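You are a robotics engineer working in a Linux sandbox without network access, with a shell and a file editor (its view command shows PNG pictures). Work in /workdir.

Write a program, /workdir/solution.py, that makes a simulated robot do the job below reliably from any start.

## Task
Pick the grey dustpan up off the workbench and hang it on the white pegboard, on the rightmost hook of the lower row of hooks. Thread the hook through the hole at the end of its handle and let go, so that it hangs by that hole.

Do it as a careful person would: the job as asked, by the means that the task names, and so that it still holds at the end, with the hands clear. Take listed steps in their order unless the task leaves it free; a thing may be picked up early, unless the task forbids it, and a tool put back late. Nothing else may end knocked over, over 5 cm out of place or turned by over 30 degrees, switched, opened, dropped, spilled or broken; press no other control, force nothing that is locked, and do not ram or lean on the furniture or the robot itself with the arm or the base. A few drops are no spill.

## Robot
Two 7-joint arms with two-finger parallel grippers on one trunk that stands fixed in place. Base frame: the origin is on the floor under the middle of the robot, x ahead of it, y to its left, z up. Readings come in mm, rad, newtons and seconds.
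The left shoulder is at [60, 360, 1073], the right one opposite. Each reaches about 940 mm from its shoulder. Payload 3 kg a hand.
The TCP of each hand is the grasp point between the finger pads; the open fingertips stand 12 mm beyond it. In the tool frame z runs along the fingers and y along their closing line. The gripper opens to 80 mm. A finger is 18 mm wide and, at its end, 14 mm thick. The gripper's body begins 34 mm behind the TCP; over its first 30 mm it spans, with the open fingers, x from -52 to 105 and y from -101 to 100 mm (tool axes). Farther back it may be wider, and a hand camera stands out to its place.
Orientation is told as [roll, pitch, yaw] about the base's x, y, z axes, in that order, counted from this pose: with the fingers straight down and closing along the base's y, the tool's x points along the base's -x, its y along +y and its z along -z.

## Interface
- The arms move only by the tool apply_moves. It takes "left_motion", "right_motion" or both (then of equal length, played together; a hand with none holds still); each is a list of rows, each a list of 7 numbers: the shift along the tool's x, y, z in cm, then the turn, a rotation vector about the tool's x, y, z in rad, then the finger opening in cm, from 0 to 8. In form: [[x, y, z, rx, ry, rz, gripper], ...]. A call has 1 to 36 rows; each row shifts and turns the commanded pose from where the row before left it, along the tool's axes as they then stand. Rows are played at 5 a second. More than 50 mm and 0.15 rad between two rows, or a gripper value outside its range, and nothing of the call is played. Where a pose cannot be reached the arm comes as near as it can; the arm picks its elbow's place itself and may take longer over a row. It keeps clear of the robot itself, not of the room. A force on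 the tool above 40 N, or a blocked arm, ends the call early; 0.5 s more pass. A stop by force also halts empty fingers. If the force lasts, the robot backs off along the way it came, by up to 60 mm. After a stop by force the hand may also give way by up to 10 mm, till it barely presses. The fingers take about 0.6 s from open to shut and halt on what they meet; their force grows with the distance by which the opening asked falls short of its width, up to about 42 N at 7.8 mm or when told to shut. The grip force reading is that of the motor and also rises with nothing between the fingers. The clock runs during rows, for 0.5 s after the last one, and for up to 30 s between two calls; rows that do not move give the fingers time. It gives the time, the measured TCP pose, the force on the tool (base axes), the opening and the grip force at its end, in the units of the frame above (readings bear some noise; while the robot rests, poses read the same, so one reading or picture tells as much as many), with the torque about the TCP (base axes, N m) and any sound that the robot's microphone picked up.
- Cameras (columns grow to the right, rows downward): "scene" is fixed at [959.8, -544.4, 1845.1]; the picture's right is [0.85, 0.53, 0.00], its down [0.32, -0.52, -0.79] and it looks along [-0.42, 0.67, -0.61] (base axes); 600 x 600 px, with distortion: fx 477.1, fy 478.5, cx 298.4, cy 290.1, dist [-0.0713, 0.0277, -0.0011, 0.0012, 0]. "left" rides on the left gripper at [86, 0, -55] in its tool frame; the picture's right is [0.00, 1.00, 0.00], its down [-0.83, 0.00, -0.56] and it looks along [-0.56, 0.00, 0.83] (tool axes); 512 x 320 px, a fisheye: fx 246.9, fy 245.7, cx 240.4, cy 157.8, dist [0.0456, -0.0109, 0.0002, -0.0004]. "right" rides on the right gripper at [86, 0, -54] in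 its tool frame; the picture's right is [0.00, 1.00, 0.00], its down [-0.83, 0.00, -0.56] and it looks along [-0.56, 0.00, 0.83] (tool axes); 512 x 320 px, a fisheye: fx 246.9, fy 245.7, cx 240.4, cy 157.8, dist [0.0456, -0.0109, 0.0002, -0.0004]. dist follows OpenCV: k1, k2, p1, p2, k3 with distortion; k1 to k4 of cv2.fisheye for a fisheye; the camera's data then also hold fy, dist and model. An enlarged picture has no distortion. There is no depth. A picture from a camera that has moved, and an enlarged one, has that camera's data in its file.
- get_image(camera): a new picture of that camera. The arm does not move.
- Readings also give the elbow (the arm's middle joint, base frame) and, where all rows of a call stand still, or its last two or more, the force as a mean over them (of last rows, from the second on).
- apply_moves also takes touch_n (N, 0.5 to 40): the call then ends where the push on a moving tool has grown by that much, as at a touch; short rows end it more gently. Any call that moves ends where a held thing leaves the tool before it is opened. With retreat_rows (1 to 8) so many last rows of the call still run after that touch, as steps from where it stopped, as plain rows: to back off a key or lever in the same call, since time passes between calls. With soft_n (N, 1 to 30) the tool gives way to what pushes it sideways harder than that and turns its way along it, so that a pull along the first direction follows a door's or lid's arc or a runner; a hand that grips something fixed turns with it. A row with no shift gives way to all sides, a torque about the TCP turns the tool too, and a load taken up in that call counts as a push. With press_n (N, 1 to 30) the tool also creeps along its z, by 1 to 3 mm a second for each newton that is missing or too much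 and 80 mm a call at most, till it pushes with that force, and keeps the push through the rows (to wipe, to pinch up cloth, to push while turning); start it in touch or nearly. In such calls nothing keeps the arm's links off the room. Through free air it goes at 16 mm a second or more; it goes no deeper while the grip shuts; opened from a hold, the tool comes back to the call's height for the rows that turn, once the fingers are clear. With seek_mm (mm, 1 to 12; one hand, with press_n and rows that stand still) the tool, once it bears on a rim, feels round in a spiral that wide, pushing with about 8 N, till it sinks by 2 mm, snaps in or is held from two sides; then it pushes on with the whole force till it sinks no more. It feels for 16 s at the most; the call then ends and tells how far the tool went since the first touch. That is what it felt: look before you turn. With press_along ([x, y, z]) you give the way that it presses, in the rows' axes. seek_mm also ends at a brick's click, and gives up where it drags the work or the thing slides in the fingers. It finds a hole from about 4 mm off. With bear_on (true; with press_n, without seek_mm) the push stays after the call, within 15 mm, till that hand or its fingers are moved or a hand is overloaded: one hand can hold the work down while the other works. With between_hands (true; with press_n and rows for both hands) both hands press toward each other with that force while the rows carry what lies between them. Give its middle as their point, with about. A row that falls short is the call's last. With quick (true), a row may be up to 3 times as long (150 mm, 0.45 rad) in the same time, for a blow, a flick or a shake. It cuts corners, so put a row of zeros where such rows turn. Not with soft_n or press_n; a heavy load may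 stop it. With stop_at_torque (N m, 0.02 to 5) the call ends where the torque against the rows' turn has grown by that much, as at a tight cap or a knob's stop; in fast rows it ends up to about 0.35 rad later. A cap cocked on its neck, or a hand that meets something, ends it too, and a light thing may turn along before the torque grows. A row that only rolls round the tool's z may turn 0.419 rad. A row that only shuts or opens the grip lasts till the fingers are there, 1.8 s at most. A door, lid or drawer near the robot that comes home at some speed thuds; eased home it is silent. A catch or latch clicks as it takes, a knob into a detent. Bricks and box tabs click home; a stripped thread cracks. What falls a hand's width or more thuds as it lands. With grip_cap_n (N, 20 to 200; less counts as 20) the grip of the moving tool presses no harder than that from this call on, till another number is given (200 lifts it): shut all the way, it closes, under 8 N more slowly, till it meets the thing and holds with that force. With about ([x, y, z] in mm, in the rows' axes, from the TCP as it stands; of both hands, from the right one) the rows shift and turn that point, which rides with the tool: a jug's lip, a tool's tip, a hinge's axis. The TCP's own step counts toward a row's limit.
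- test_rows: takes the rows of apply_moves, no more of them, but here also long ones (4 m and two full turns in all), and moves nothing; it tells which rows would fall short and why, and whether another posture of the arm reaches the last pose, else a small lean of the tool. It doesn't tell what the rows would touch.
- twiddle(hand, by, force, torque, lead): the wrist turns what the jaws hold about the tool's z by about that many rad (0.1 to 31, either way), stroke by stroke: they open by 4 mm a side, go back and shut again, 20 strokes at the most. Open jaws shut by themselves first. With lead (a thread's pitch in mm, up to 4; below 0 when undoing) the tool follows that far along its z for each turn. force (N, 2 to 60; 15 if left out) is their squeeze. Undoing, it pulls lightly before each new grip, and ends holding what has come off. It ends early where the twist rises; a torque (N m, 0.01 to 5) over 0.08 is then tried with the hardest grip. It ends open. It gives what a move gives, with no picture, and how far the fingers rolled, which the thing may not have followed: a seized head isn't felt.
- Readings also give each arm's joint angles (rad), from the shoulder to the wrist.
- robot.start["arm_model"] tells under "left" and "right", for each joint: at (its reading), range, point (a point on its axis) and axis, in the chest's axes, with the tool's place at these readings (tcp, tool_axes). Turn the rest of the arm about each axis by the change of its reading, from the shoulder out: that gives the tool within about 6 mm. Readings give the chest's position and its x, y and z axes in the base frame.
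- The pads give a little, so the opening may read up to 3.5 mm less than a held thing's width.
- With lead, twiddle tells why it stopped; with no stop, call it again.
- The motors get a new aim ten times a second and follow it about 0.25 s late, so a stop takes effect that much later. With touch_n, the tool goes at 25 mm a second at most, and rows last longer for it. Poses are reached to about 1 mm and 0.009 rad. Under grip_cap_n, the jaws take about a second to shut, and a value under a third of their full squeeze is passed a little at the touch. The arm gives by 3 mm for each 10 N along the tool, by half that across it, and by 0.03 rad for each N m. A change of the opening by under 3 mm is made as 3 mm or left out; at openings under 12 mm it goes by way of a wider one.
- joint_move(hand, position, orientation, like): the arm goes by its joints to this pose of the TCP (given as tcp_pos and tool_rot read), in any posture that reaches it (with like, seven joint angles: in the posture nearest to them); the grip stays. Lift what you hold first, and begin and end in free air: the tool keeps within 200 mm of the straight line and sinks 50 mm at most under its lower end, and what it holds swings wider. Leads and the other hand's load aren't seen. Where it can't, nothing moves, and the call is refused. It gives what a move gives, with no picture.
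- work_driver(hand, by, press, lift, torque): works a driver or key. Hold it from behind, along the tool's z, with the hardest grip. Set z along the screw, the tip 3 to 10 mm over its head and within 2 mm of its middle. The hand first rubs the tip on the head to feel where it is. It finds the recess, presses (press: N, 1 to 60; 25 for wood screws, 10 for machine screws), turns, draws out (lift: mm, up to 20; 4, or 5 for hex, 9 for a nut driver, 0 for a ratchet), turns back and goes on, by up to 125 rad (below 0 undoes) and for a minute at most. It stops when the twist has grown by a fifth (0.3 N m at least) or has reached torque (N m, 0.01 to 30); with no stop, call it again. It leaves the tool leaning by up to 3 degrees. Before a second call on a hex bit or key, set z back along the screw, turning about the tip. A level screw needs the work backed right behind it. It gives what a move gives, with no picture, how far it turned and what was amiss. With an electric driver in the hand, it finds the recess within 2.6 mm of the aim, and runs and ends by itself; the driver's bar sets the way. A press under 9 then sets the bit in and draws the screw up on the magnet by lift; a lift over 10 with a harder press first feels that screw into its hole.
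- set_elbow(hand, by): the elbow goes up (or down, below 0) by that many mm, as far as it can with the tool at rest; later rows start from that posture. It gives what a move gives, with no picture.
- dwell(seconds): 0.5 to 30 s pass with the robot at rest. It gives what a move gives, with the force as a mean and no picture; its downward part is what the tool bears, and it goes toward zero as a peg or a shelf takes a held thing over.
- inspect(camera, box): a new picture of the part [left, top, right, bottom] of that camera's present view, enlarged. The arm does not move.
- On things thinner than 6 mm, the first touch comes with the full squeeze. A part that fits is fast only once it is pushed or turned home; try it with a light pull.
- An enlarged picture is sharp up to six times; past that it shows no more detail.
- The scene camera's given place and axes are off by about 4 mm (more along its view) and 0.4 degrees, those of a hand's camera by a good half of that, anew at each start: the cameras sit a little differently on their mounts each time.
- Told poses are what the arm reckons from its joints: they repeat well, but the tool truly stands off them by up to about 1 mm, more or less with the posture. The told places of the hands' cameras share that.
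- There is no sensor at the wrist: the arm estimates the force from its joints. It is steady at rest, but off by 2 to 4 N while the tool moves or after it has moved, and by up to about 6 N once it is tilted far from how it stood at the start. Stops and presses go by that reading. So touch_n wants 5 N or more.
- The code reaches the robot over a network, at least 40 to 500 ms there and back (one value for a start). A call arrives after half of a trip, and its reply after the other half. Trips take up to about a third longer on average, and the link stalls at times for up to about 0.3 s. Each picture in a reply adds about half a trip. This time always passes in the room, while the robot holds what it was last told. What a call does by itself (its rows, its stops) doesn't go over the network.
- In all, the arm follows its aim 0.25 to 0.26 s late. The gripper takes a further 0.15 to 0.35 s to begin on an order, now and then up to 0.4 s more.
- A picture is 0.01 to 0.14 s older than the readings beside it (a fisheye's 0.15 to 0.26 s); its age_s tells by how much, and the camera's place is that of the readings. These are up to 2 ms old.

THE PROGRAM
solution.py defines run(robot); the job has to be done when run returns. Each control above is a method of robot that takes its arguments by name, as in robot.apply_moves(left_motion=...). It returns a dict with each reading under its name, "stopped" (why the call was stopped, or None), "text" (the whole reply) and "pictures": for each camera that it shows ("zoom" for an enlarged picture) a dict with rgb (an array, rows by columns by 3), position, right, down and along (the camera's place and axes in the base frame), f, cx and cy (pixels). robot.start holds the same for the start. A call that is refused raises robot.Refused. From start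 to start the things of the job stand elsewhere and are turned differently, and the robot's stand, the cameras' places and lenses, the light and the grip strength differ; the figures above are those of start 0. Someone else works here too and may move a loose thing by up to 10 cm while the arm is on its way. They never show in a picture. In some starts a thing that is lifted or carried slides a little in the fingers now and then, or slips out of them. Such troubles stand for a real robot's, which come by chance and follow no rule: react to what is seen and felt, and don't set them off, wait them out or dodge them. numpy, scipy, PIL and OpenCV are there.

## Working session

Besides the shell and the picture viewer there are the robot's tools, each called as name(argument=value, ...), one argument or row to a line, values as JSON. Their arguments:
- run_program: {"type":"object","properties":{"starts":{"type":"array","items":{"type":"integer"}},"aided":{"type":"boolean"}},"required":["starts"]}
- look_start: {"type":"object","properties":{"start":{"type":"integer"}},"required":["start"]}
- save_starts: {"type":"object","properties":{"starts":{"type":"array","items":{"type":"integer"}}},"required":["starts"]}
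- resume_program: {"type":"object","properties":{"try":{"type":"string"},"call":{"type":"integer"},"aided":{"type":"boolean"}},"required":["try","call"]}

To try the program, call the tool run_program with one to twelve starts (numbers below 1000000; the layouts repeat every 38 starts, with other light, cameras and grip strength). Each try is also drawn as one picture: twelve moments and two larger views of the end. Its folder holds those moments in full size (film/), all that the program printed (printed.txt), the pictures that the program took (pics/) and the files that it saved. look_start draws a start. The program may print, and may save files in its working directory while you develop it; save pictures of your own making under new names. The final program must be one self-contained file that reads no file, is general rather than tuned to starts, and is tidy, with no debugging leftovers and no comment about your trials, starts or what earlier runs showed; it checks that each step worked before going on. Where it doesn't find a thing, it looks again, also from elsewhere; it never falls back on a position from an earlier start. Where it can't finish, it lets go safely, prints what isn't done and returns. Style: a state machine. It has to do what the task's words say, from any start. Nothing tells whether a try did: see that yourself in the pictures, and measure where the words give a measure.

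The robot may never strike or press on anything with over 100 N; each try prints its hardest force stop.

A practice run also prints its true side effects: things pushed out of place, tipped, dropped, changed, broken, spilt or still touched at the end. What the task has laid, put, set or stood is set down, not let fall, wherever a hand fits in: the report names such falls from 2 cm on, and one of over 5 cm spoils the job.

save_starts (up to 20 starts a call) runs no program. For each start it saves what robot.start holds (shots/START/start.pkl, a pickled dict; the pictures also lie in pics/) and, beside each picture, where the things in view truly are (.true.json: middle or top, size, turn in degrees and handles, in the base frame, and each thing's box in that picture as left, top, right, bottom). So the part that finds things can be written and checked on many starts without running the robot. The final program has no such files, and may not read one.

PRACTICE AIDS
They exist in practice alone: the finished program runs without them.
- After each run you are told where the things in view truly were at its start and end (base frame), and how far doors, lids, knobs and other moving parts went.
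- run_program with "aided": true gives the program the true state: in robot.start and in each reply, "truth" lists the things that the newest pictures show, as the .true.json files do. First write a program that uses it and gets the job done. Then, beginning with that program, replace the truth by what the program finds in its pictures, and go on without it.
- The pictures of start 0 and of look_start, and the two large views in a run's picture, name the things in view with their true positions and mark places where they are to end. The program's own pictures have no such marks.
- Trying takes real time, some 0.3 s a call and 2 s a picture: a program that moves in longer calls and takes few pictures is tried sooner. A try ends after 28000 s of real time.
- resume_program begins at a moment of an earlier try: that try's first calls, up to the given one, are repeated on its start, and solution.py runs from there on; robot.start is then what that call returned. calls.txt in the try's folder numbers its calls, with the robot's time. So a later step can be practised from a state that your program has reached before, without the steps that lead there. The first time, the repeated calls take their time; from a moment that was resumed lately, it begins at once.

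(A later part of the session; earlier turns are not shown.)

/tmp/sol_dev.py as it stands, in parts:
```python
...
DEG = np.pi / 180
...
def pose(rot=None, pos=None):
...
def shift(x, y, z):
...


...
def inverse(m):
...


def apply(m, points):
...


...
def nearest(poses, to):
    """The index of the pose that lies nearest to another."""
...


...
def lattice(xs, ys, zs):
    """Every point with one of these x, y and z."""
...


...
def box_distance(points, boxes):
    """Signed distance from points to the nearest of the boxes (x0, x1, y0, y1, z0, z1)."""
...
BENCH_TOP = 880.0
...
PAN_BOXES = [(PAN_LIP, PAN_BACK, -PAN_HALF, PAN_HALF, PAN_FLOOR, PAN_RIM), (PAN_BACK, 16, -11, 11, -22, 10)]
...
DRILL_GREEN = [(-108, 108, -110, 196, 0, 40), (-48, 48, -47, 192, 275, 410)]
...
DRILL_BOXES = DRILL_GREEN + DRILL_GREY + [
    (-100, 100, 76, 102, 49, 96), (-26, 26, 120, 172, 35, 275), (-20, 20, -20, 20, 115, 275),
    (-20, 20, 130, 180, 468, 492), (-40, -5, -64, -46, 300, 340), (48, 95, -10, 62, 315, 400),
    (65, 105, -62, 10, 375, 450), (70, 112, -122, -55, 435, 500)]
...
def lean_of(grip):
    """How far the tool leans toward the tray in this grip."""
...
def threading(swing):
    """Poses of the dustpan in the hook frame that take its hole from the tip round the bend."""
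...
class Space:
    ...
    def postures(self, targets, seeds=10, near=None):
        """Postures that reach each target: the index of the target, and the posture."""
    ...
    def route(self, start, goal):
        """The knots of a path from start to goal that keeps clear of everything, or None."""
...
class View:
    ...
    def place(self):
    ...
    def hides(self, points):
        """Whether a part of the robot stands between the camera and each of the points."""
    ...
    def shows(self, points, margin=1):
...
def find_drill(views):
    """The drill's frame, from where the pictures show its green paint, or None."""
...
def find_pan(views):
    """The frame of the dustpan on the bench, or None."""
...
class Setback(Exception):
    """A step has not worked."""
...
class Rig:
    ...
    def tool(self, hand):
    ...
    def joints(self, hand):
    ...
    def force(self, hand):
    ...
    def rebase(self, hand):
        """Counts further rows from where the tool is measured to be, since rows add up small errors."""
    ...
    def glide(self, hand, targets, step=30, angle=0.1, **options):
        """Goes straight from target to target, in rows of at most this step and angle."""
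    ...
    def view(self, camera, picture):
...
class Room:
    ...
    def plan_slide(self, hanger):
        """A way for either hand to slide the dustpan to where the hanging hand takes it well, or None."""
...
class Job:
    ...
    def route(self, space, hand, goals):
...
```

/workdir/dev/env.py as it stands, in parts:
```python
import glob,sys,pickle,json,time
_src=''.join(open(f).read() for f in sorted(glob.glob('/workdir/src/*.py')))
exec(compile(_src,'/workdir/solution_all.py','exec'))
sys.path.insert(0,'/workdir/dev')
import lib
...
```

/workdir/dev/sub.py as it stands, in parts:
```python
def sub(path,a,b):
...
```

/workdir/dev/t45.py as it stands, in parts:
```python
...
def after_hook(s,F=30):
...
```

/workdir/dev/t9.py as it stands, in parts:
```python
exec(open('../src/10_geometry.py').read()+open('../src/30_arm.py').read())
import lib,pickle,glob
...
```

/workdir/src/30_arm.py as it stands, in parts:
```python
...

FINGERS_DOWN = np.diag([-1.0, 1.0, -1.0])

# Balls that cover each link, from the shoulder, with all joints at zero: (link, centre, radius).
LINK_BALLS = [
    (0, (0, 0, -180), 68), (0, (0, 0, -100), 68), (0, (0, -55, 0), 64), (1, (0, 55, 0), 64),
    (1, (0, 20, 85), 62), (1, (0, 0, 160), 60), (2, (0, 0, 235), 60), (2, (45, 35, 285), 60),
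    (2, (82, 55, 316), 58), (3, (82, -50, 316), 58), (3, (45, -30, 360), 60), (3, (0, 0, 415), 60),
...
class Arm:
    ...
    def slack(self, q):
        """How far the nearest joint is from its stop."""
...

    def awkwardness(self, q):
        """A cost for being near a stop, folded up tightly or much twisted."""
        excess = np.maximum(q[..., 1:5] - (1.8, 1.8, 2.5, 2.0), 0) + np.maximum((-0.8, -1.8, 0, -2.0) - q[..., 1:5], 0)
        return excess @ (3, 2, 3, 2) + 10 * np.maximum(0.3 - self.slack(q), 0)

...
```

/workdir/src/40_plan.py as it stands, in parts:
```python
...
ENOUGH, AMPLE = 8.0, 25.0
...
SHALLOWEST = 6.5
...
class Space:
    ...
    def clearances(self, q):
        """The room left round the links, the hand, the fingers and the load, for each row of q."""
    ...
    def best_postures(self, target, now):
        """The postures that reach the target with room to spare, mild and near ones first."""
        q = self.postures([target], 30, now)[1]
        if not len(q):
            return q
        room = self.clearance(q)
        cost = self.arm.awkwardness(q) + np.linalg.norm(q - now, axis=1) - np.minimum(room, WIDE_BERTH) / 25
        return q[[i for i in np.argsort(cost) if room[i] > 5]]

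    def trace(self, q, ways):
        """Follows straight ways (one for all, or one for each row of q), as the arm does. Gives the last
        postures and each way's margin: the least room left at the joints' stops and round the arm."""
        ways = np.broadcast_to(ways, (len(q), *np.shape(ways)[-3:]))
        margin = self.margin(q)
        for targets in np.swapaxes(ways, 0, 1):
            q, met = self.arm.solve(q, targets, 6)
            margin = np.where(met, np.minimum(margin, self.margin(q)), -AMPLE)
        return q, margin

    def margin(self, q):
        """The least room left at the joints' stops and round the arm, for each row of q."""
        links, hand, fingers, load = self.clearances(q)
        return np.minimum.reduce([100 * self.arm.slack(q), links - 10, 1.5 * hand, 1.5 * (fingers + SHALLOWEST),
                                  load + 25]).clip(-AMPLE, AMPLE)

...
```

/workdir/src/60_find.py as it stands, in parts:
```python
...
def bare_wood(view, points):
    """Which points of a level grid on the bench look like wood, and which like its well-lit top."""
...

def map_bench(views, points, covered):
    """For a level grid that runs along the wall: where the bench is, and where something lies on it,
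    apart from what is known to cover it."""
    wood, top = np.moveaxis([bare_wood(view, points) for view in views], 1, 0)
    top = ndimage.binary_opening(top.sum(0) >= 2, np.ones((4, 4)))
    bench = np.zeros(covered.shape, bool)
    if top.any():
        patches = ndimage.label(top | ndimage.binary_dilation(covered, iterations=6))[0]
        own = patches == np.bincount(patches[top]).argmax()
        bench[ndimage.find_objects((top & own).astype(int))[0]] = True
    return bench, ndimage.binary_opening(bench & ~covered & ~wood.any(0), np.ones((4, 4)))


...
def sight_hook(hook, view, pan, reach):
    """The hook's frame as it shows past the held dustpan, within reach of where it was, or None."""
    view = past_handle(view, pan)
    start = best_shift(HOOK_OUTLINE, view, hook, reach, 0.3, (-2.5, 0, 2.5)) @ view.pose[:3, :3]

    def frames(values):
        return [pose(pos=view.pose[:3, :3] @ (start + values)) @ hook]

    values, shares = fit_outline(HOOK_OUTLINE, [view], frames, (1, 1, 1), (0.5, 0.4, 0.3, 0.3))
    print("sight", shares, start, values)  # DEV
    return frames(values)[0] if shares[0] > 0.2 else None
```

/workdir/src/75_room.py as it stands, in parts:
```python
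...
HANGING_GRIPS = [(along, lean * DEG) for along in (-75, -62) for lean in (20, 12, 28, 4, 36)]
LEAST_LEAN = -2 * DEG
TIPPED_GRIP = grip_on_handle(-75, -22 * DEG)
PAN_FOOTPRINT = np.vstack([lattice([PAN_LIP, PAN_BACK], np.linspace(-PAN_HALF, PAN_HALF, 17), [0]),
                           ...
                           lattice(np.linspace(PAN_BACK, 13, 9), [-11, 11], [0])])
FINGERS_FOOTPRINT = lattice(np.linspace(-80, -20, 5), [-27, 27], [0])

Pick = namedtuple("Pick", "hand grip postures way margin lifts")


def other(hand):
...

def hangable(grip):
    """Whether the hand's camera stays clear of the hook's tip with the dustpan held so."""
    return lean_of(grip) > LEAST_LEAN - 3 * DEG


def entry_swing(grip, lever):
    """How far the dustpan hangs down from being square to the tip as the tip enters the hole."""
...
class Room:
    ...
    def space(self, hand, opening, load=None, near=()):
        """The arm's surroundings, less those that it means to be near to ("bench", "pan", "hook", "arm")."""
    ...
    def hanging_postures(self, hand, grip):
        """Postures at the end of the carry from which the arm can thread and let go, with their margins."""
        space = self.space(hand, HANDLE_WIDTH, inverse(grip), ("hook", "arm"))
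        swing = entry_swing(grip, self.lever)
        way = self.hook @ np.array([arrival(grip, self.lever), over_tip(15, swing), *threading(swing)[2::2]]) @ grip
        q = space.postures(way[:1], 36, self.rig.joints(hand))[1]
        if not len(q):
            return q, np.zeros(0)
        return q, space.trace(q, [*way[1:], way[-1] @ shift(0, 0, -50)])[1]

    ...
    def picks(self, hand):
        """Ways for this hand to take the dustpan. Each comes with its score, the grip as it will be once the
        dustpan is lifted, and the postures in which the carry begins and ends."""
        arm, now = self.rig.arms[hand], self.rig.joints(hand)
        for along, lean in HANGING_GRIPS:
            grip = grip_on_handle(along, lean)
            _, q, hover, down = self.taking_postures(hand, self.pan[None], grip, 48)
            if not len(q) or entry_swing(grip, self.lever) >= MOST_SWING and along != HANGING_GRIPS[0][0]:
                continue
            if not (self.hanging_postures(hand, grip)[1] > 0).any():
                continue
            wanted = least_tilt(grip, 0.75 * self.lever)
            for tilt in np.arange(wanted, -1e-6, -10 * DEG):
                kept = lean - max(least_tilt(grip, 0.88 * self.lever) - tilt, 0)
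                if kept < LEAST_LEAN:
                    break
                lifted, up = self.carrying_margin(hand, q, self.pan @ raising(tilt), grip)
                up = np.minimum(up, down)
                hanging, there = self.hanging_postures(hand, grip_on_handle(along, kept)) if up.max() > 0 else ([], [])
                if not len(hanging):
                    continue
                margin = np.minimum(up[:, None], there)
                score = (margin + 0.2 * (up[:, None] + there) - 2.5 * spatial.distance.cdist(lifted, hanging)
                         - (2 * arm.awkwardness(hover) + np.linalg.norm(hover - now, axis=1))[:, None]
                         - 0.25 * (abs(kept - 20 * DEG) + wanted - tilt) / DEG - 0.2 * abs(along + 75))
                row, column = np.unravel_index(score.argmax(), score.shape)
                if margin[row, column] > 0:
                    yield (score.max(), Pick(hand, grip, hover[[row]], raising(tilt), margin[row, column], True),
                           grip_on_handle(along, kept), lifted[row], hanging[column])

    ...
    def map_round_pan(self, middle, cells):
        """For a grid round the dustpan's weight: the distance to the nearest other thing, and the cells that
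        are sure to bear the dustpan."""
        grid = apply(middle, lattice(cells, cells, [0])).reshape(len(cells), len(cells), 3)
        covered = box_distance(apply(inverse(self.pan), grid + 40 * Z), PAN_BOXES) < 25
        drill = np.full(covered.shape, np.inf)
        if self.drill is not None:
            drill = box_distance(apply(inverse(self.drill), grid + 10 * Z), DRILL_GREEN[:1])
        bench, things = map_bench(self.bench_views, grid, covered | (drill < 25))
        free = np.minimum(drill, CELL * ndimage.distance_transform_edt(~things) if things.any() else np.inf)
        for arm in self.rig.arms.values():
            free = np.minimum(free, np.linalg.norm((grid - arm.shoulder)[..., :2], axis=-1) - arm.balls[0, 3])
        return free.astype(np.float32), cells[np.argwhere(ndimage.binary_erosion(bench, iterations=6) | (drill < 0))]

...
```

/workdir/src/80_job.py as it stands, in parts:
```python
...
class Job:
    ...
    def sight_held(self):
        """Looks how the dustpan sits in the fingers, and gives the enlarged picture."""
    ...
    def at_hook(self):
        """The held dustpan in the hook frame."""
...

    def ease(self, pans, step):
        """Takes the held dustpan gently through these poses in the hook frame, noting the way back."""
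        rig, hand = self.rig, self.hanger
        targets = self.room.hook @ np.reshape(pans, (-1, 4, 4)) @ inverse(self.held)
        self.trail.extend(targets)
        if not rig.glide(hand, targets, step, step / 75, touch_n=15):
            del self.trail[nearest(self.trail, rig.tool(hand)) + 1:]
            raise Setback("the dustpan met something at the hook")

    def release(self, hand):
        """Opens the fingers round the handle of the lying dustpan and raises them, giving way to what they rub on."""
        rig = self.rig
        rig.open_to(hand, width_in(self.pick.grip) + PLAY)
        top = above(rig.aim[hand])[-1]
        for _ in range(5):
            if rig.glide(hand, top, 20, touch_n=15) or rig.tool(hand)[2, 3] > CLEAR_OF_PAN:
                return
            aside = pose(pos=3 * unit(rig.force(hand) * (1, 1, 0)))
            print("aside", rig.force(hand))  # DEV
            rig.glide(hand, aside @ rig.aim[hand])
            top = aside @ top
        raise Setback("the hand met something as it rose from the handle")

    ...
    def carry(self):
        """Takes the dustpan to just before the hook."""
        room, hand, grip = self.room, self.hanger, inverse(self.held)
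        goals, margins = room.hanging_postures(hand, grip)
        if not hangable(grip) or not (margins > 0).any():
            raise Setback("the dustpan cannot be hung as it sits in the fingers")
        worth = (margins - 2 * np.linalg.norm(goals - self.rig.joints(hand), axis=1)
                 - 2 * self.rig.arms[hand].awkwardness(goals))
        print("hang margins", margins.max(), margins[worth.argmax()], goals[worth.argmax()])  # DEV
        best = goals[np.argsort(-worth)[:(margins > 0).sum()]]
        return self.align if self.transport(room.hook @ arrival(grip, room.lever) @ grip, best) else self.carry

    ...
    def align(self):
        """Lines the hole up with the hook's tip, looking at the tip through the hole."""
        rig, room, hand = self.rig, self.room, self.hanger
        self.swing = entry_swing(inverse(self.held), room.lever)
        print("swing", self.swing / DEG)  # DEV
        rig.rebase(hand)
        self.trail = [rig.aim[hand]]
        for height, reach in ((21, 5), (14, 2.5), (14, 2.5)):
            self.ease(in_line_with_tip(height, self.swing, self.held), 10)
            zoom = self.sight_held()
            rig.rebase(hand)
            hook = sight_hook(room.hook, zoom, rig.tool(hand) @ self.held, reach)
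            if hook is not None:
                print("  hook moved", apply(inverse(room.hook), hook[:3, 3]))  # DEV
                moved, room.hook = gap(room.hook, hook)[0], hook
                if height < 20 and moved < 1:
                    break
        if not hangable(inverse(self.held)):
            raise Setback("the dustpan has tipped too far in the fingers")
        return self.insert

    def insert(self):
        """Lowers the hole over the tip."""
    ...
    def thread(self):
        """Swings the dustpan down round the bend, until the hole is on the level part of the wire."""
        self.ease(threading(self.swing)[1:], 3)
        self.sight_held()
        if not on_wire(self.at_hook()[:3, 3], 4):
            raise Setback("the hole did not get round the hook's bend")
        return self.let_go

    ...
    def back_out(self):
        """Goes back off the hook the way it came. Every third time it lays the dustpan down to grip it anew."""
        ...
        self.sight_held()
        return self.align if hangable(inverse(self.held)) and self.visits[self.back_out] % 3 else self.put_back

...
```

```bash
cd /workdir; cat > /tmp/p.py <<'E'
import sys; sys.path.insert(0,'/workdir/dev')
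from sub import sub
a,p,f,r,j=('/workdir/src/'+n for n in('30_arm.py','40_plan.py','60_find.py','75_room.py','80_job.py'))
s=open(f).read(); i=s.index('def map_bench'); k=s.index('    bench = np.zeros(covered.shape, bool)')
s=s[:i]+'''def in_sight(view, points, things):
    """Which points on the bench the view shows clear of the robot and of these things (frame and boxes)."""
    rays = points + np.multiply.outer(np.arange(20, 500, 30) / (view.place[2] - BENCH_TOP), view.place - points)
    clear = [box_distance(apply(inverse(frame), rays), boxes).min(0) > 15 for frame, boxes in things]
    return np.all([view.shows(points), ~view.hides(points), *clear], 0)


def map_bench(views, points, covered, things):
    """For a level grid that runs along the wall: where the bench is, and where something lies on it, apart
    from what is known to cover it. Unlike the shelf under it, the top looks like wood from every side."""
    places = np.array([view.place for view in views])
    sides = (spatial.distance.cdist(places, places) < 150).argmax(1)
    masks = np.array([(*bare_wood(view, points), in_sight(view, points, things)) for view in views])
    wood, top, seen = np.moveaxis([masks[sides == side].any(0) for side in np.unique(sides)], 1, 0)
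    denied = (seen & ~wood)[wood.sum((1, 2)) > 300].any(0)
    top = ndimage.binary_opening((top.sum(0) >= 2) & ~denied, np.ones((4, 4)))
'''+s[k:]
open(f,'w').write(s)
sub(r,'''        drill = np.full(covered.shape, np.inf)
        if self.drill is not None:
            drill = box_distance(apply(inverse(self.drill), grid + 10 * Z), DRILL_GREEN[:1])
        bench, things = map_bench(self.bench_views, grid, covered | (drill < 25))
''','''        drill, known = np.full(covered.shape, np.inf), [(self.pan, PAN_BOXES)]
        if self.drill is not None:
            drill = box_distance(apply(inverse(self.drill), grid + 10 * Z), DRILL_GREEN[:1])
            known.append((self.drill, DRILL_BOXES))
        bench, things = map_bench(self.bench_views, grid, covered | (drill < 25), known)
''')
sub(f,'''reach, 0.3, (-2.5, 0, 2.5)) @''','''reach, 0.3, (-reach / 4, 0, reach / 4)) @''')
sub(f,'''[view], frames, (1, 1, 1), (0.5''','''[view], frames, (1, 1, 0.5), (0.5''')
sub(a,'''FINGERS_DOWN = np.diag([-1.0, 1.0, -1.0])
''','''FINGERS_DOWN = np.diag([-1.0, 1.0, -1.0])

# The elbow's angle when the arm is stretched, and how far the tool gives for each newton.
STRETCHED = 0.467
GIVE = 0.2
''')
sub(a,'''    def awkwardness(self, q):''','''    def spare_reach(self, q):
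        """How much farther the wrist could go from the shoulder."""
        return 90 * np.maximum(q[..., 3] - STRETCHED, 0) ** 2

    def awkwardness(self, q):''')
sub(p,'''        """The least room left at the joints' stops and round the arm, for each row of q."""
        links, hand, fingers, load = self.clearances(q)
        return np.minimum.reduce([100 * self.arm.slack(q), links - 10, 1.5 * hand, 1.5 * (fingers + SHALLOWEST),
                                  load + 25]).clip(-AMPLE, AMPLE)''','''        """The least room left at the joints' stops, in reach and round the arm, for each row of q."""
        links, hand, fingers, load = self.clearances(q)
        return np.minimum.reduce([100 * self.arm.slack(q), self.arm.spare_reach(q) - 5, links - 10, 1.5 * hand,
                                  1.5 * (fingers + SHALLOWEST), load + 25]).clip(-AMPLE, AMPLE)''')
sub(p,'''        postures and each way's margin: the least room left at the joints' stops and round the arm."""''','''        postures and the least margin along each way."""''')
sub(r,'''def hangable(grip):
    """Whether the hand's camera stays clear of the hook's tip with the dustpan held so."""
    return lean_of(grip) > LEAST_LEAN - 3 * DEG


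''','')
sub(r,'''LEAST_LEAN = -2 * DEG
''','''TIPPED_GRIP_PLACE
''')
s=open(r).read().replace("TIPPED_GRIP_PLACE\n","")
s=s.replace('''FINGERS_FOOTPRINT = lattice(np.linspace(-80, -20, 5), [-27, 27], [0])
''','''FINGERS_FOOTPRINT = lattice(np.linspace(-80, -20, 5), [-27, 27], [0])

# With less lean than this, the hand's camera would meet the hook's tip.
LEAST_LEAN = -5 * DEG
''').replace("if kept < LEAST_LEAN:","if kept < LEAST_LEAN + 3 * DEG:")
open(r,'w').write(s)
sub(r,'''        """Postures at the end of the carry from which the arm can thread and let go, with their margins."""''','''        """The postures at the end of the carry from which the arm can thread and let go, with their margins."""''')
sub(r,'''        if not len(q):
            return q, np.zeros(0)
        return q, space.trace(q, [*way[1:], way[-1] @ shift(0, 0, -50)])[1]
''','''        if not len(q) or lean_of(grip) < LEAST_LEAN:
            return q[:0], np.zeros(0)
        margins = space.trace(q, [*way[1:], way[-1] @ shift(0, 0, -50)])[1]
        return q[margins > 0], margins[margins > 0]
''')
sub(r,'''            if not (self.hanging_postures(hand, grip)[1] > 0).any():''','''            if not len(self.hanging_postures(hand, grip)[0]):''')
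sub(j,'''        if not hangable(grip) or not (margins > 0).any():''','''        if not len(goals):''')
sub(j,'''        best = goals[np.argsort(-worth)[:(margins > 0).sum()]]
''','''        best = goals[np.argsort(-worth)]
''')
sub(j,'''        if not hangable(inverse(self.held)):''','''        if not self.hangable():''')
sub(j,'''self.align if hangable(inverse(self.held)) and''','''self.align if self.hangable() and''')
s=open(j).read(); i=s.index('    def ease('); k=s.index('    def release(')
s=s[:i]+'''    def hangable(self):
        """Whether the dustpan can be hung as it sits in the fingers."""
        return len(self.room.hanging_postures(self.hanger, inverse(self.held))[0]) > 0

    def ease(self, pans, step, yields=0):
        """Takes the held dustpan gently through these poses in the hook frame, noting the way back. So many
        times it yields to a push, takes the hook to lie that much aside and goes on."""
        rig, room, hand = self.rig, self.room, self.hanger
        targets, free = room.hook @ np.reshape(pans, (-1, 4, 4)) @ inverse(self.held), rig.force(hand)
        if rig.glide(hand, targets, step, step / 75, touch_n=15):
            self.trail.extend(targets)
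            return
        passed, push = nearest(targets, rig.tool(hand)), rig.force(hand) - free
        self.trail.extend(targets[:passed])
        print("push", push @ room.hook[:3, :3], passed, self.at_hook()[:3, 3])  # DEV
        if not yields or np.linalg.norm(push) < 8:
            raise Setback("the dustpan met something at the hook")
        aside = pose(pos=GIVE * push)
        room.hook = aside @ room.hook
        rig.glide(hand, aside @ rig.aim[hand])
        self.sight_held()
        rig.rebase(hand)
        self.ease(pans[passed:], step, yields - 1)

'''+s[k:]
open(j,'w').write(s)
sub(j,'''self.ease(threading(self.swing)[1:], 3)''','''self.ease(threading(self.swing)[1:], 3, yields=2)''')
E
python3 /tmp/p.py; sed -n '/^HOVER/,/^Pick/p' src/75_room.py; dev/build.sh; cd dev; OMP_NUM_THREADS=1 python3 t27.py 17 55 131 36 28 12 | cut -c1-420
```

```text
HOVER = 90.0
PLAY = 12.0
CELL = 10
HANGING_GRIPS = [(along, lean * DEG) for along in (-75, -62) for lean in (20, 12, 28, 4, 36)]
TIPPED_GRIP = grip_on_handle(-75, -22 * DEG)
PAN_FOOTPRINT = np.vstack([lattice([PAN_LIP, PAN_BACK], np.linspace(-PAN_HALF, PAN_HALF, 17), [0]),
                           lattice(np.linspace(PAN_LIP, PAN_BACK, 15), [-PAN_HALF, PAN_HALF], [0]),
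                           lattice(np.linspace(PAN_BACK, 13, 9), [-11, 11], [0])])
FINGERS_FOOTPRINT = lattice(np.linspace(-80, -20, 5), [-27, 27], [0])

# With less lean than this, the hand's camera would meet the hook's tip.
LEAST_LEAN = -5 * DEG

Pick = namedtuple("Pick", "hand grip postures way margin lifts")
17 F20 3s 0s pick -1.8 10.0 -75.0 4.0 4.0 46.9 1.0 -1.0 -0.2 2.7 -1. 1.8 -1.0 0.6 0.0 -0.3 1.4 -0.3 0.7 -2.8 
17 F36 3s 0s pick -1.4 12.2 -75.0 12.0 12.0 3.7 0.8 -1.2 -0.9 2.8 -1.1 1.4 -1.3 0.3 0.1 -0. 1.2 -0.2 1.1 -2.9 
55 F20 3s 0s pick -1.9 10.0 -75.0 4.0 4.0 46.9 1.0 -1.0 -0.2 2.7 -1. 1.8 -1.0 0.7 0.0 -0.4 1.4 -0.3 0.7 -2.8 
55 F36 3s 0s pick -2.3 10.3 -75.0 12.0 12.0 3.7 0.6 -1.0 -0.8 2.8 -1.0 1.2 -1.4 0.3 0.1 -0.0 1.2 -0.2 1.1 -2.9 multiprocessing.pool.RemoteTraceback: 
"""
Traceback (most recent call last):
  File "/workdir/dev/t27.py", line 10, in f
    s,F=a; R,hand=mk(s,F)
                  ~~^^^^^
  File "/workdir/dev/t27.py", line 6, in mk
    st=lib.start(s); rig=Rig(types.SimpleNamespace(start=st)); R=Room(rig); R.hook,R.drill,R.pan,_=true_frames(s); R.pan=R.pan@shift(1.5,0,0); R.board=R.hook@shift(75,83,-292); R.lever=4*F
  File "/workdir/dev/lib.py", line 84, in start
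    def start(s): return pickle.load(open(f'/workdir/shots/{s}/start.pkl','rb'))
                                     ~~~~^^^^^^^^^^^^^^^^^^^^^^^^^^^^^^^^^^^^^^
FileNotFoundError: [Errno 2] No such file or directory: '/workdir/shots/131/start.pkl'
"""

The above exception was the direct cause of the following exception:

Traceback (most recent call last):
  File "/workdir/dev/t27.py", line 20, in <module>
    for l in P.imap(f,[(int(s),F) for s in sys.argv[1:] for F in(20,36)]): print(l)
             ~~~~~~^^^^^^^^^^^^^^^^^^^^^^^^^^^^^^^^^^^^^^^^^^^^^^^^^^^^^^
FileNotFoundError: [Errno 2] No such file or directory: '/workdir/shots/131/start.pkl'
```

```bash
cd /workdir; cat > dev/t52.py <<'E'
from t45 import *
def f(a):
    s,est=a; R,hand=after_hook(s,35.5); rig=R.rig; out=[]
    if est:
        with contextlib.redirect_stdout(io.StringIO()): R.drill=find_drill(R.bench_views); R.pan=find_pan(R.bench_views)
    for k in range(3):
        with contextlib.redirect_stdout(io.StringIO()) as b: pk=R.plan_slide(hand)
        if pk is None or pk.hand!=hand: out.append('none'); continue
        sp=R.space(hand,80); r=[sp.route(rig.joints(hand),pk.postures[0]) is not None for _ in range(4)]
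        out.append(f'  m{pk.margin:.0f} {pk.postures[0]} cl {np.ravel(sp.clearances(pk.postures)).round()} {r}')
    return f'{s} {est} {rig.joints(hand)}\n'+'\n'.join(out)
if __name__=='__main__':
  with Pool(2) as P:
    for l in P.imap(f,[(int(s),e) for s in sys.argv[1:] for e in(0,1)]): print(l)
E
cd dev; OMP_NUM_THREADS=1 python3 t52.py 112 74 46
```

```text
112 0 [-0.81  0.5   1.28  1.77 -0.52 -0.47 -3.12]
  m5 [ 0.56 -1.04 -0.81  2.84 -0.9   1.24 -1.59] cl [ 38.  30.  68. 200.] [True, True, True, True]
  m6 [ 0.6  -1.07 -0.84  2.84 -0.93  1.28 -1.57] cl [ 38.  30.  68. 200.] [True, True, True, True]
  m6 [-2.47  1.16  2.32  2.88 -0.94  1.35 -1.47] cl [ 60.  58.  69. 200.] [True, True, True, True]
112 1 [-0.81  0.5   1.28  1.77 -0.52 -0.47 -3.12]
  m9 [ 0.79 -1.33 -1.02  2.77 -0.8   1.52 -1.5 ] cl [ 30.  30.  69. 200.] [True, True, True, True]
  m9 [ 0.71 -1.22 -0.97  2.78 -0.72  1.43  1.56] cl [ 30.  12.  69. 200.] [False, False, False, False]
  m7 [ 0.6  -1.09 -0.89  2.8  -0.61  1.33  1.46] cl [ 30.  12.  69. 200.] [False, False, False, False]
74 0 [0.21 0.05 0.13 1.6  2.29 0.36 0.85]
  m6 [ 0.59 -1.06 -0.83  2.84 -0.92  1.27 -1.57] cl [ 38.  30.  68. 200.] [True, True, True, True]
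  m7 [ 0.74 -1.23 -0.87  2.87 -1.    1.43 -1.43] cl [ 60.  58.  69. 200.] [True, True, True, True]
  m5 [ 0.53 -1.   -0.78  2.85 -0.87  1.21 -1.62] cl [ 38.  30.  68. 200.] [True, True, True, True]
74 1 [-0.78  0.47  1.23  1.76 -0.57 -0.48 -3.05]
  m7 [ 0.48 -1.   -0.75  2.85 -0.84  1.21 -1.63] cl [ 43.  33.  71. 200.] [True, True, True, True]
  m10 [ 0.55 -1.05 -0.8   2.85 -0.89  1.26 -1.58] cl [ 43.  33.  71. 200.] [True, True, True, True]
  m9 [-2.39  1.23  2.14  2.76 -0.76  1.45 -1.57] cl [ 25.  27.  69. 200.] [True, True, True, True]
46 0 [-1.12  0.72  1.54  1.81 -0.81 -0.36 -3.07]
  m16 [-0.86 -0.57 -0.12  2.74  0.29  1.37 -2.51] cl [ 44.  75.  71. 200.] [True, True, True, True]
  m15 [-0.81 -0.58 -0.17  2.75  0.27  1.36  0.65] cl [ 44.  80.  71. 200.] [True, False, True, True]
  m13 [-0.54 -0.62 -0.43  2.75  0.14  1.33  0.78] cl [ 44.  80.  71. 200.] [True, True, True, False]
46 1 [ 2.05 -0.64 -1.72  1.75 -0.99 -0.41 -2.8 ]
  m13 [-1.   -0.58  0.01  2.74  0.35  1.41 -2.56] cl [ 45.  76.  71. 200.] [True, True, True, True]
  m12 [-0.75 -0.59 -0.22  2.74  0.25  1.37 -2.45] cl [ 45.  76.  71. 200.] [True, True, True, True]
  m14 [-1.19 -0.59  0.2   2.73  0.42  1.44  0.5 ] cl [ 45.  80.  71. 200.] [True, True, True, True]
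```

```bash
cd /workdir && ls && wc -l src/* && cat src/75_room*
```

```text
dev
pics
runs
shots
solution.py
src
start0
  114 src/10_geometry.py
  122 src/20_shapes.py
  109 src/30_arm.py
  147 src/40_plan.py
   90 src/50_camera.py
  151 src/55_edges.py
  405 src/60_find.py
  152 src/70_rig.py
  239 src/75_room.py
  476 src/80_job.py
 2005 total


# ------------------------------------------------------------------ choosing grips and ways

HOVER = 90.0
PLAY = 12.0
CELL = 10
HANGING_GRIPS = [(along, lean * DEG) for along in (-75, -62) for lean in (20, 12, 28, 4, 36)]
TIPPED_GRIP = grip_on_handle(-75, -22 * DEG)
PAN_FOOTPRINT = np.vstack([lattice([PAN_LIP, PAN_BACK], np.linspace(-PAN_HALF, PAN_HALF, 17), [0]),
                           lattice(np.linspace(PAN_LIP, PAN_BACK, 15), [-PAN_HALF, PAN_HALF], [0]),
                           lattice(np.linspace(PAN_BACK, 13, 9), [-11, 11], [0])])
FINGERS_FOOTPRINT = lattice(np.linspace(-80, -20, 5), [-27, 27], [0])

# With less lean than this, the hand's camera would meet the hook's tip.
LEAST_LEAN = -5 * DEG

Pick = namedtuple("Pick", "hand grip postures way margin lifts")


def other(hand):
    return HANDS[hand == "left"]


def above(tools, heights=(HOVER / 3, 2 * HOVER / 3, HOVER)):
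    """Tool poses drawn up from the handle by these heights, as steeply as the fingers' faces allow."""
    closing = tools[..., None, :3, 1]
    raised = np.repeat(tools[..., None, :, :], len(heights), -3)
    raised[..., :3, 3] += unit(Z - closing * closing[..., 2:]) * np.array(heights)[:, None]
    return raised


def sliding_grips():
    """Every grip on the handle, camera either way, that keeps the gripper's body off the dustpan."""
    grips = [grip_on_handle(along, lean * DEG, roll * DEG) @ turn(Z, flip) for along in (-60, -30)
             for flip in (0, np.pi) for lean in (10, -10, 30, -30) for roll in (0, 25, -25)]
    return [grip for grip in grips
            if (box_distance(apply(grip, HAND_BALLS[:, :3]), PAN_BOXES) - HAND_BALLS[:, 3]).min() > 3]


def entry_swing(grip, lever):
    """How far the dustpan hangs down from being square to the tip as the tip enters the hole."""
    return np.clip(least_tilt(grip, 0.95 * lever) - SQUARE_TO_TIP, 3 * DEG, MOST_SWING)


def arrival(grip, lever):
    """The dustpan in the hook frame at the end of the carry, hanging steeply enough not to pivot."""
    return before_hook(max(least_tilt(grip, 0.72 * lever) - SQUARE_TO_TIP, entry_swing(grip, lever)))


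def in_line_with_tip(height, swing, held):
    """The dustpan in the hook frame, so high over the tip that the hand's camera sees the tip through the hole."""
    level = on_hook(TIP, swing)
    return level @ pose(pos=height * unit((inverse(held) @ HAND_EYE)[:3, 3]) / np.cos(swing))


class Room:
    """What has been found so far, and what the arms can do among it."""

    def __init__(self, rig):
        self.rig = rig
        self.drill = self.board = self.hook = self.pan = None
        self.bench_views = []
        self.blocked = []
        self.lever = np.inf

    def space(self, hand, opening, load=None, near=()):
        """The arm's surroundings, less those that it means to be near to ("bench", "pan", "hook", "arm")."""
        fixed = STAND_BOXES + UNSEEN_BOXES
        if not ("bench" in near and load is not None):
            fixed = fixed + [(200, 2000, -2000, 2000, 0, BENCH_TOP + (0 if "bench" in near else 20))]
        things = [(np.eye(4), fixed), (self.drill, DRILL_BOXES), (self.board, WALL_BOXES),
                  (self.hook, NEIGHBOUR_BOXES) if "hook" in near else (self.board, [HOOKS_BOX]),
                  (None if "pan" in near or load is not None else self.pan, PAN_BOXES)]
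        neighbour = balls([0, 0, 0], 1) if "arm" in near else self.rig.body(other(hand))
        return Space(self.rig.arms[hand], [thing for thing in things if thing[0] is not None], neighbour,
                     opening, load, self.lever)

    def hanging_postures(self, hand, grip):
        """The postures at the end of the carry from which the arm can thread and let go, with their margins."""
        space = self.space(hand, HANDLE_WIDTH, inverse(grip), ("hook", "arm"))
        swing = entry_swing(grip, self.lever)
        way = self.hook @ np.array([arrival(grip, self.lever), over_tip(15, swing), *threading(swing)[2::2]]) @ grip
        q = space.postures(way[:1], 36, self.rig.joints(hand))[1]
        if not len(q) or lean_of(grip) < LEAST_LEAN:
            return q[:0], np.zeros(0)
        margins = space.trace(q, [*way[1:], way[-1] @ shift(0, 0, -50)])[1]
        return q[margins > 0], margins[margins > 0]

    def taking_postures(self, hand, pans, grip, seeds):
        """Postures that hold the handle of each of these dustpans: which one, the posture, the posture
        over it and the margin of the way down."""
        space = self.space(hand, width_in(grip) + PLAY, None, ("bench", "pan", "arm"))
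        index, q = space.postures(pans @ grip, seeds, self.rig.joints(hand))
        for place in self.blocked:
            free = np.linalg.norm((pans[index] @ grip)[:, :3, 3] - place, axis=1) > 9
            index, q = index[free], q[free]
        if not len(q):
            return index, q, q, np.zeros(0)
        return index, q, *space.trace(q, above(pans[index] @ grip))

    def carrying_margin(self, hand, q, ways, grip):
        """The last postures and the margins of taking the held dustpan through these poses over the bench."""
        space = self.space(hand, HANDLE_WIDTH, inverse(grip), ("bench", "arm"))
        return space.trace(q, ways @ grip)

    def lowering(self, pick, grip):
        """Tool poses that lay the dustpan back, lip first, and the postures to begin them in, best first.
        As the lip bears on the bench, the dustpan turns back by as much as it has tipped in the fingers."""
        sag = max(lean_of(pick.grip) - lean_of(grip), 0)
        tilt = np.arcsin(pick.way[-1][2, 0]) + sag + 0.01
        way = np.array([self.pan @ pan @ grip @ turn(Y, sag * (1 - np.arcsin(pan[2, 0]) / tilt))
                        for pan in (np.eye(4), *raising(tilt))])
        space = self.space(pick.hand, HANDLE_WIDTH + PLAY, None, ("bench", "pan"))
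        q = space.postures(way[:1], 48, pick.postures[0])[1]
        if len(q):
            q, margins = space.trace(q, way[1:])
            q = q[np.argsort(np.linalg.norm(q - self.rig.joints(pick.hand), axis=1) - margins)]
        return way[::-1], q

    def lookout(self, hand, spot):
        """A pose, with its postures, from which the hand's camera looks down on a spot of the bench."""
        space, now = self.space(hand, self.rig.width(hand)), self.rig.joints(hand)
        outward = unit((spot - space.arm.shoulder) * (1, 1, 0))
        for back, height in ((60, 430), (200, 430), (60, 640), (300, 560)):
            target = looking_at(spot, spot - back * outward + height * Z, -outward)
            q = space.best_postures(target, now)
            if len(q):
                break
        return target, q

    def picks(self, hand):
        """Ways for this hand to take the dustpan. Each comes with its score, the grip as it will be once the
        dustpan is lifted, and the postures in which the carry begins and ends."""
        arm, now = self.rig.arms[hand], self.rig.joints(hand)
        for along, lean in HANGING_GRIPS:
            grip = grip_on_handle(along, lean)
            _, q, hover, down = self.taking_postures(hand, self.pan[None], grip, 48)
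            if not len(q) or entry_swing(grip, self.lever) >= MOST_SWING and along != HANGING_GRIPS[0][0]:
                continue
            if not len(self.hanging_postures(hand, grip)[0]):
                continue
            wanted = least_tilt(grip, 0.75 * self.lever)
            for tilt in np.arange(wanted, -1e-6, -10 * DEG):
                kept = lean - max(least_tilt(grip, 0.88 * self.lever) - tilt, 0)
                if kept < LEAST_LEAN + 3 * DEG:
                    break
                lifted, up = self.carrying_margin(hand, q, self.pan @ raising(tilt), grip)
                up = np.minimum(up, down)
                hanging, there = self.hanging_postures(hand, grip_on_handle(along, kept)) if up.max() > 0 else ([], [])
                if not len(hanging):
                    continue
                margin = np.minimum(up[:, None], there)
                score = (margin + 0.2 * (up[:, None] + there) - 2.5 * spatial.distance.cdist(lifted, hanging)
                         - (2 * arm.awkwardness(hover) + np.linalg.norm(hover - now, axis=1))[:, None]
                         - 0.25 * (abs(kept - 20 * DEG) + wanted - tilt) / DEG - 0.2 * abs(along + 75))
                row, column = np.unravel_index(score.argmax(), score.shape)
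                if margin[row, column] > 0:
                    yield (score.max(), Pick(hand, grip, hover[[row]], raising(tilt), margin[row, column], True),
                           grip_on_handle(along, kept), lifted[row], hanging[column])

    def plan_pick(self, hand):
        """The best way for this hand to take the dustpan so that it can carry and hang it, or None."""
        for _, pick, grip, lifted, hanging in sorted(self.picks(hand), key=lambda found: -found[0])[:6]:
            print("pick", _, pick.margin, grip[0, 3], lean_of(pick.grip) / DEG, lean_of(grip) / DEG, np.arcsin(pick.way[-1][2, 0]) / DEG, lifted, hanging)  # DEV
            if self.space(hand, HANDLE_WIDTH, inverse(grip), ("arm",)).route(lifted, hanging) is not None:
                return pick
        return None

    def map_round_pan(self, middle, cells):
        """For a grid round the dustpan's weight: the distance to the nearest other thing, and the cells that
        are sure to bear the dustpan."""
        grid = apply(middle, lattice(cells, cells, [0])).reshape(len(cells), len(cells), 3)
        covered = box_distance(apply(inverse(self.pan), grid + 40 * Z), PAN_BOXES) < 25
        drill, known = np.full(covered.shape, np.inf), [(self.pan, PAN_BOXES)]
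        if self.drill is not None:
            drill = box_distance(apply(inverse(self.drill), grid + 10 * Z), DRILL_GREEN[:1])
            known.append((self.drill, DRILL_BOXES))
        bench, things = map_bench(self.bench_views, grid, covered | (drill < 25), known)
        free = np.minimum(drill, CELL * ndimage.distance_transform_edt(~things) if things.any() else np.inf)
        for arm in self.rig.arms.values():
            free = np.minimum(free, np.linalg.norm((grid - arm.shoulder)[..., :2], axis=-1) - arm.balls[0, 3])
        return free.astype(np.float32), cells[np.argwhere(ndimage.binary_erosion(bench, iterations=6) | (drill < 0))]

    def slides(self):
        """The poses that the dustpan can be slid to, meeting nothing and with its weight well on the bench or
        no nearer to an edge than it is. For each, the length of the way and the pose before it on the way."""
        middle = pose(self.board[:3, :3], (*apply(self.pan, PAN_WEIGHT)[:2], BENCH_TOP))
        cells = np.arange(-500, 501, CELL)
        free, borne = self.map_round_pan(middle, cells)
        borne = np.vstack([borne, (0, 0)]).clip(-270, 270)
        moves = lattice(*(np.arange(low, high + 1, CELL) for low, high in zip(borne.min(0), borne.max(0))),
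                        np.arange(-18, 19) * CELL)
        pans = np.tile(np.eye(4), (len(moves), 1, 1))
        pans[:, :3, :3] = Rotation.from_rotvec(np.outer(moves[:, 2] / PAN_HALF, Z)).as_matrix()
        pans[:, :2, 3] = moves[:, :2]
        pans = pans @ inverse(middle) @ self.pan
        allowed = np.ones(len(moves), bool)
        for footprint in (PAN_FOOTPRINT, FINGERS_FOOTPRINT):
            outlines = footprint @ pans[:, 1::-1, :3].transpose(0, 2, 1) + pans[:, None, 1::-1, 3]
            room = sample(free, (outlines - cells[0]) / CELL).min(1)
            allowed &= room >= min(room[~moves.any(1)][0] - 2, 15)
        tree = spatial.cKDTree(moves[allowed])
        joins = tree.sparse_distance_matrix(tree, 1.8 * CELL, output_type="coo_matrix")
        return middle @ pans[allowed], *dijkstra(joins, indices=tree.query((0, 0, 0))[1], return_predecessors=True)

    def plan_slide(self, hanger):
        """A way for either hand to slide the dustpan to where the hanging hand takes it well, or None."""
        pans, lengths, before = self.slides()
        ends = np.flatnonzero(before >= 0)
        if not len(ends):
            return None
        ends = DRAW.permutation(ends)[:500]
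        grip = grip_on_handle(*HANGING_GRIPS[0])
        index, q, _, down = self.taking_postures(hanger, pans[ends], grip, 6)
        if not len(q):
            return None
        lifted = pans[ends[index], None] @ raising(least_tilt(grip, 0.88 * self.lever))
        worth = np.full(len(ends), -AMPLE)
        np.maximum.at(worth, index, np.minimum(self.carrying_margin(hanger, q, lifted, grip)[1], down))
        starts = [(hand, grip, *self.taking_postures(hand, self.pan[None], grip, 12)[1:])
                  for hand in (hanger, other(hanger)) for grip in sliding_grips()]
        starts = sorted((start for start in starts if len(start[4])), key=lambda start: -start[4].max())[:10]
        best, best_score = None, -np.inf
        for i in np.argsort(lengths[ends] / 40 - worth)[:6]:
            way = [ends[i]]
            while before[way[-1]] >= 0:
                way.append(before[way[-1]])
            way = pans[way[:-1:2][::-1]]
            for hand, grip, q, hover, down in starts:
                space = self.space(hand, width_in(grip) + PLAY, None, ("bench", "pan", "arm"))
                along = space.trace(q, [*way @ grip, *above(way[-1] @ grip)])[1]
                margin = np.minimum(np.minimum(down, along), worth[i])
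                score = margin + 0.2 * worth[i] - 0.7 * space.arm.awkwardness(hover)
                if score.max() > best_score:
                    best_score, row = score.max() + 1, score.argmax()
                    best = Pick(hand, grip, hover[[row]], inverse(self.pan) @ way, margin[row], False)
        print("slide", (before >= 0).sum(), worth.max(), best and (best.hand, best.margin, best.grip[:3], apply(best.way[-1], PAN_WEIGHT) - PAN_WEIGHT, rotvec(best.way[-1][:3, :3]) / DEG))  # DEV
        return best
```

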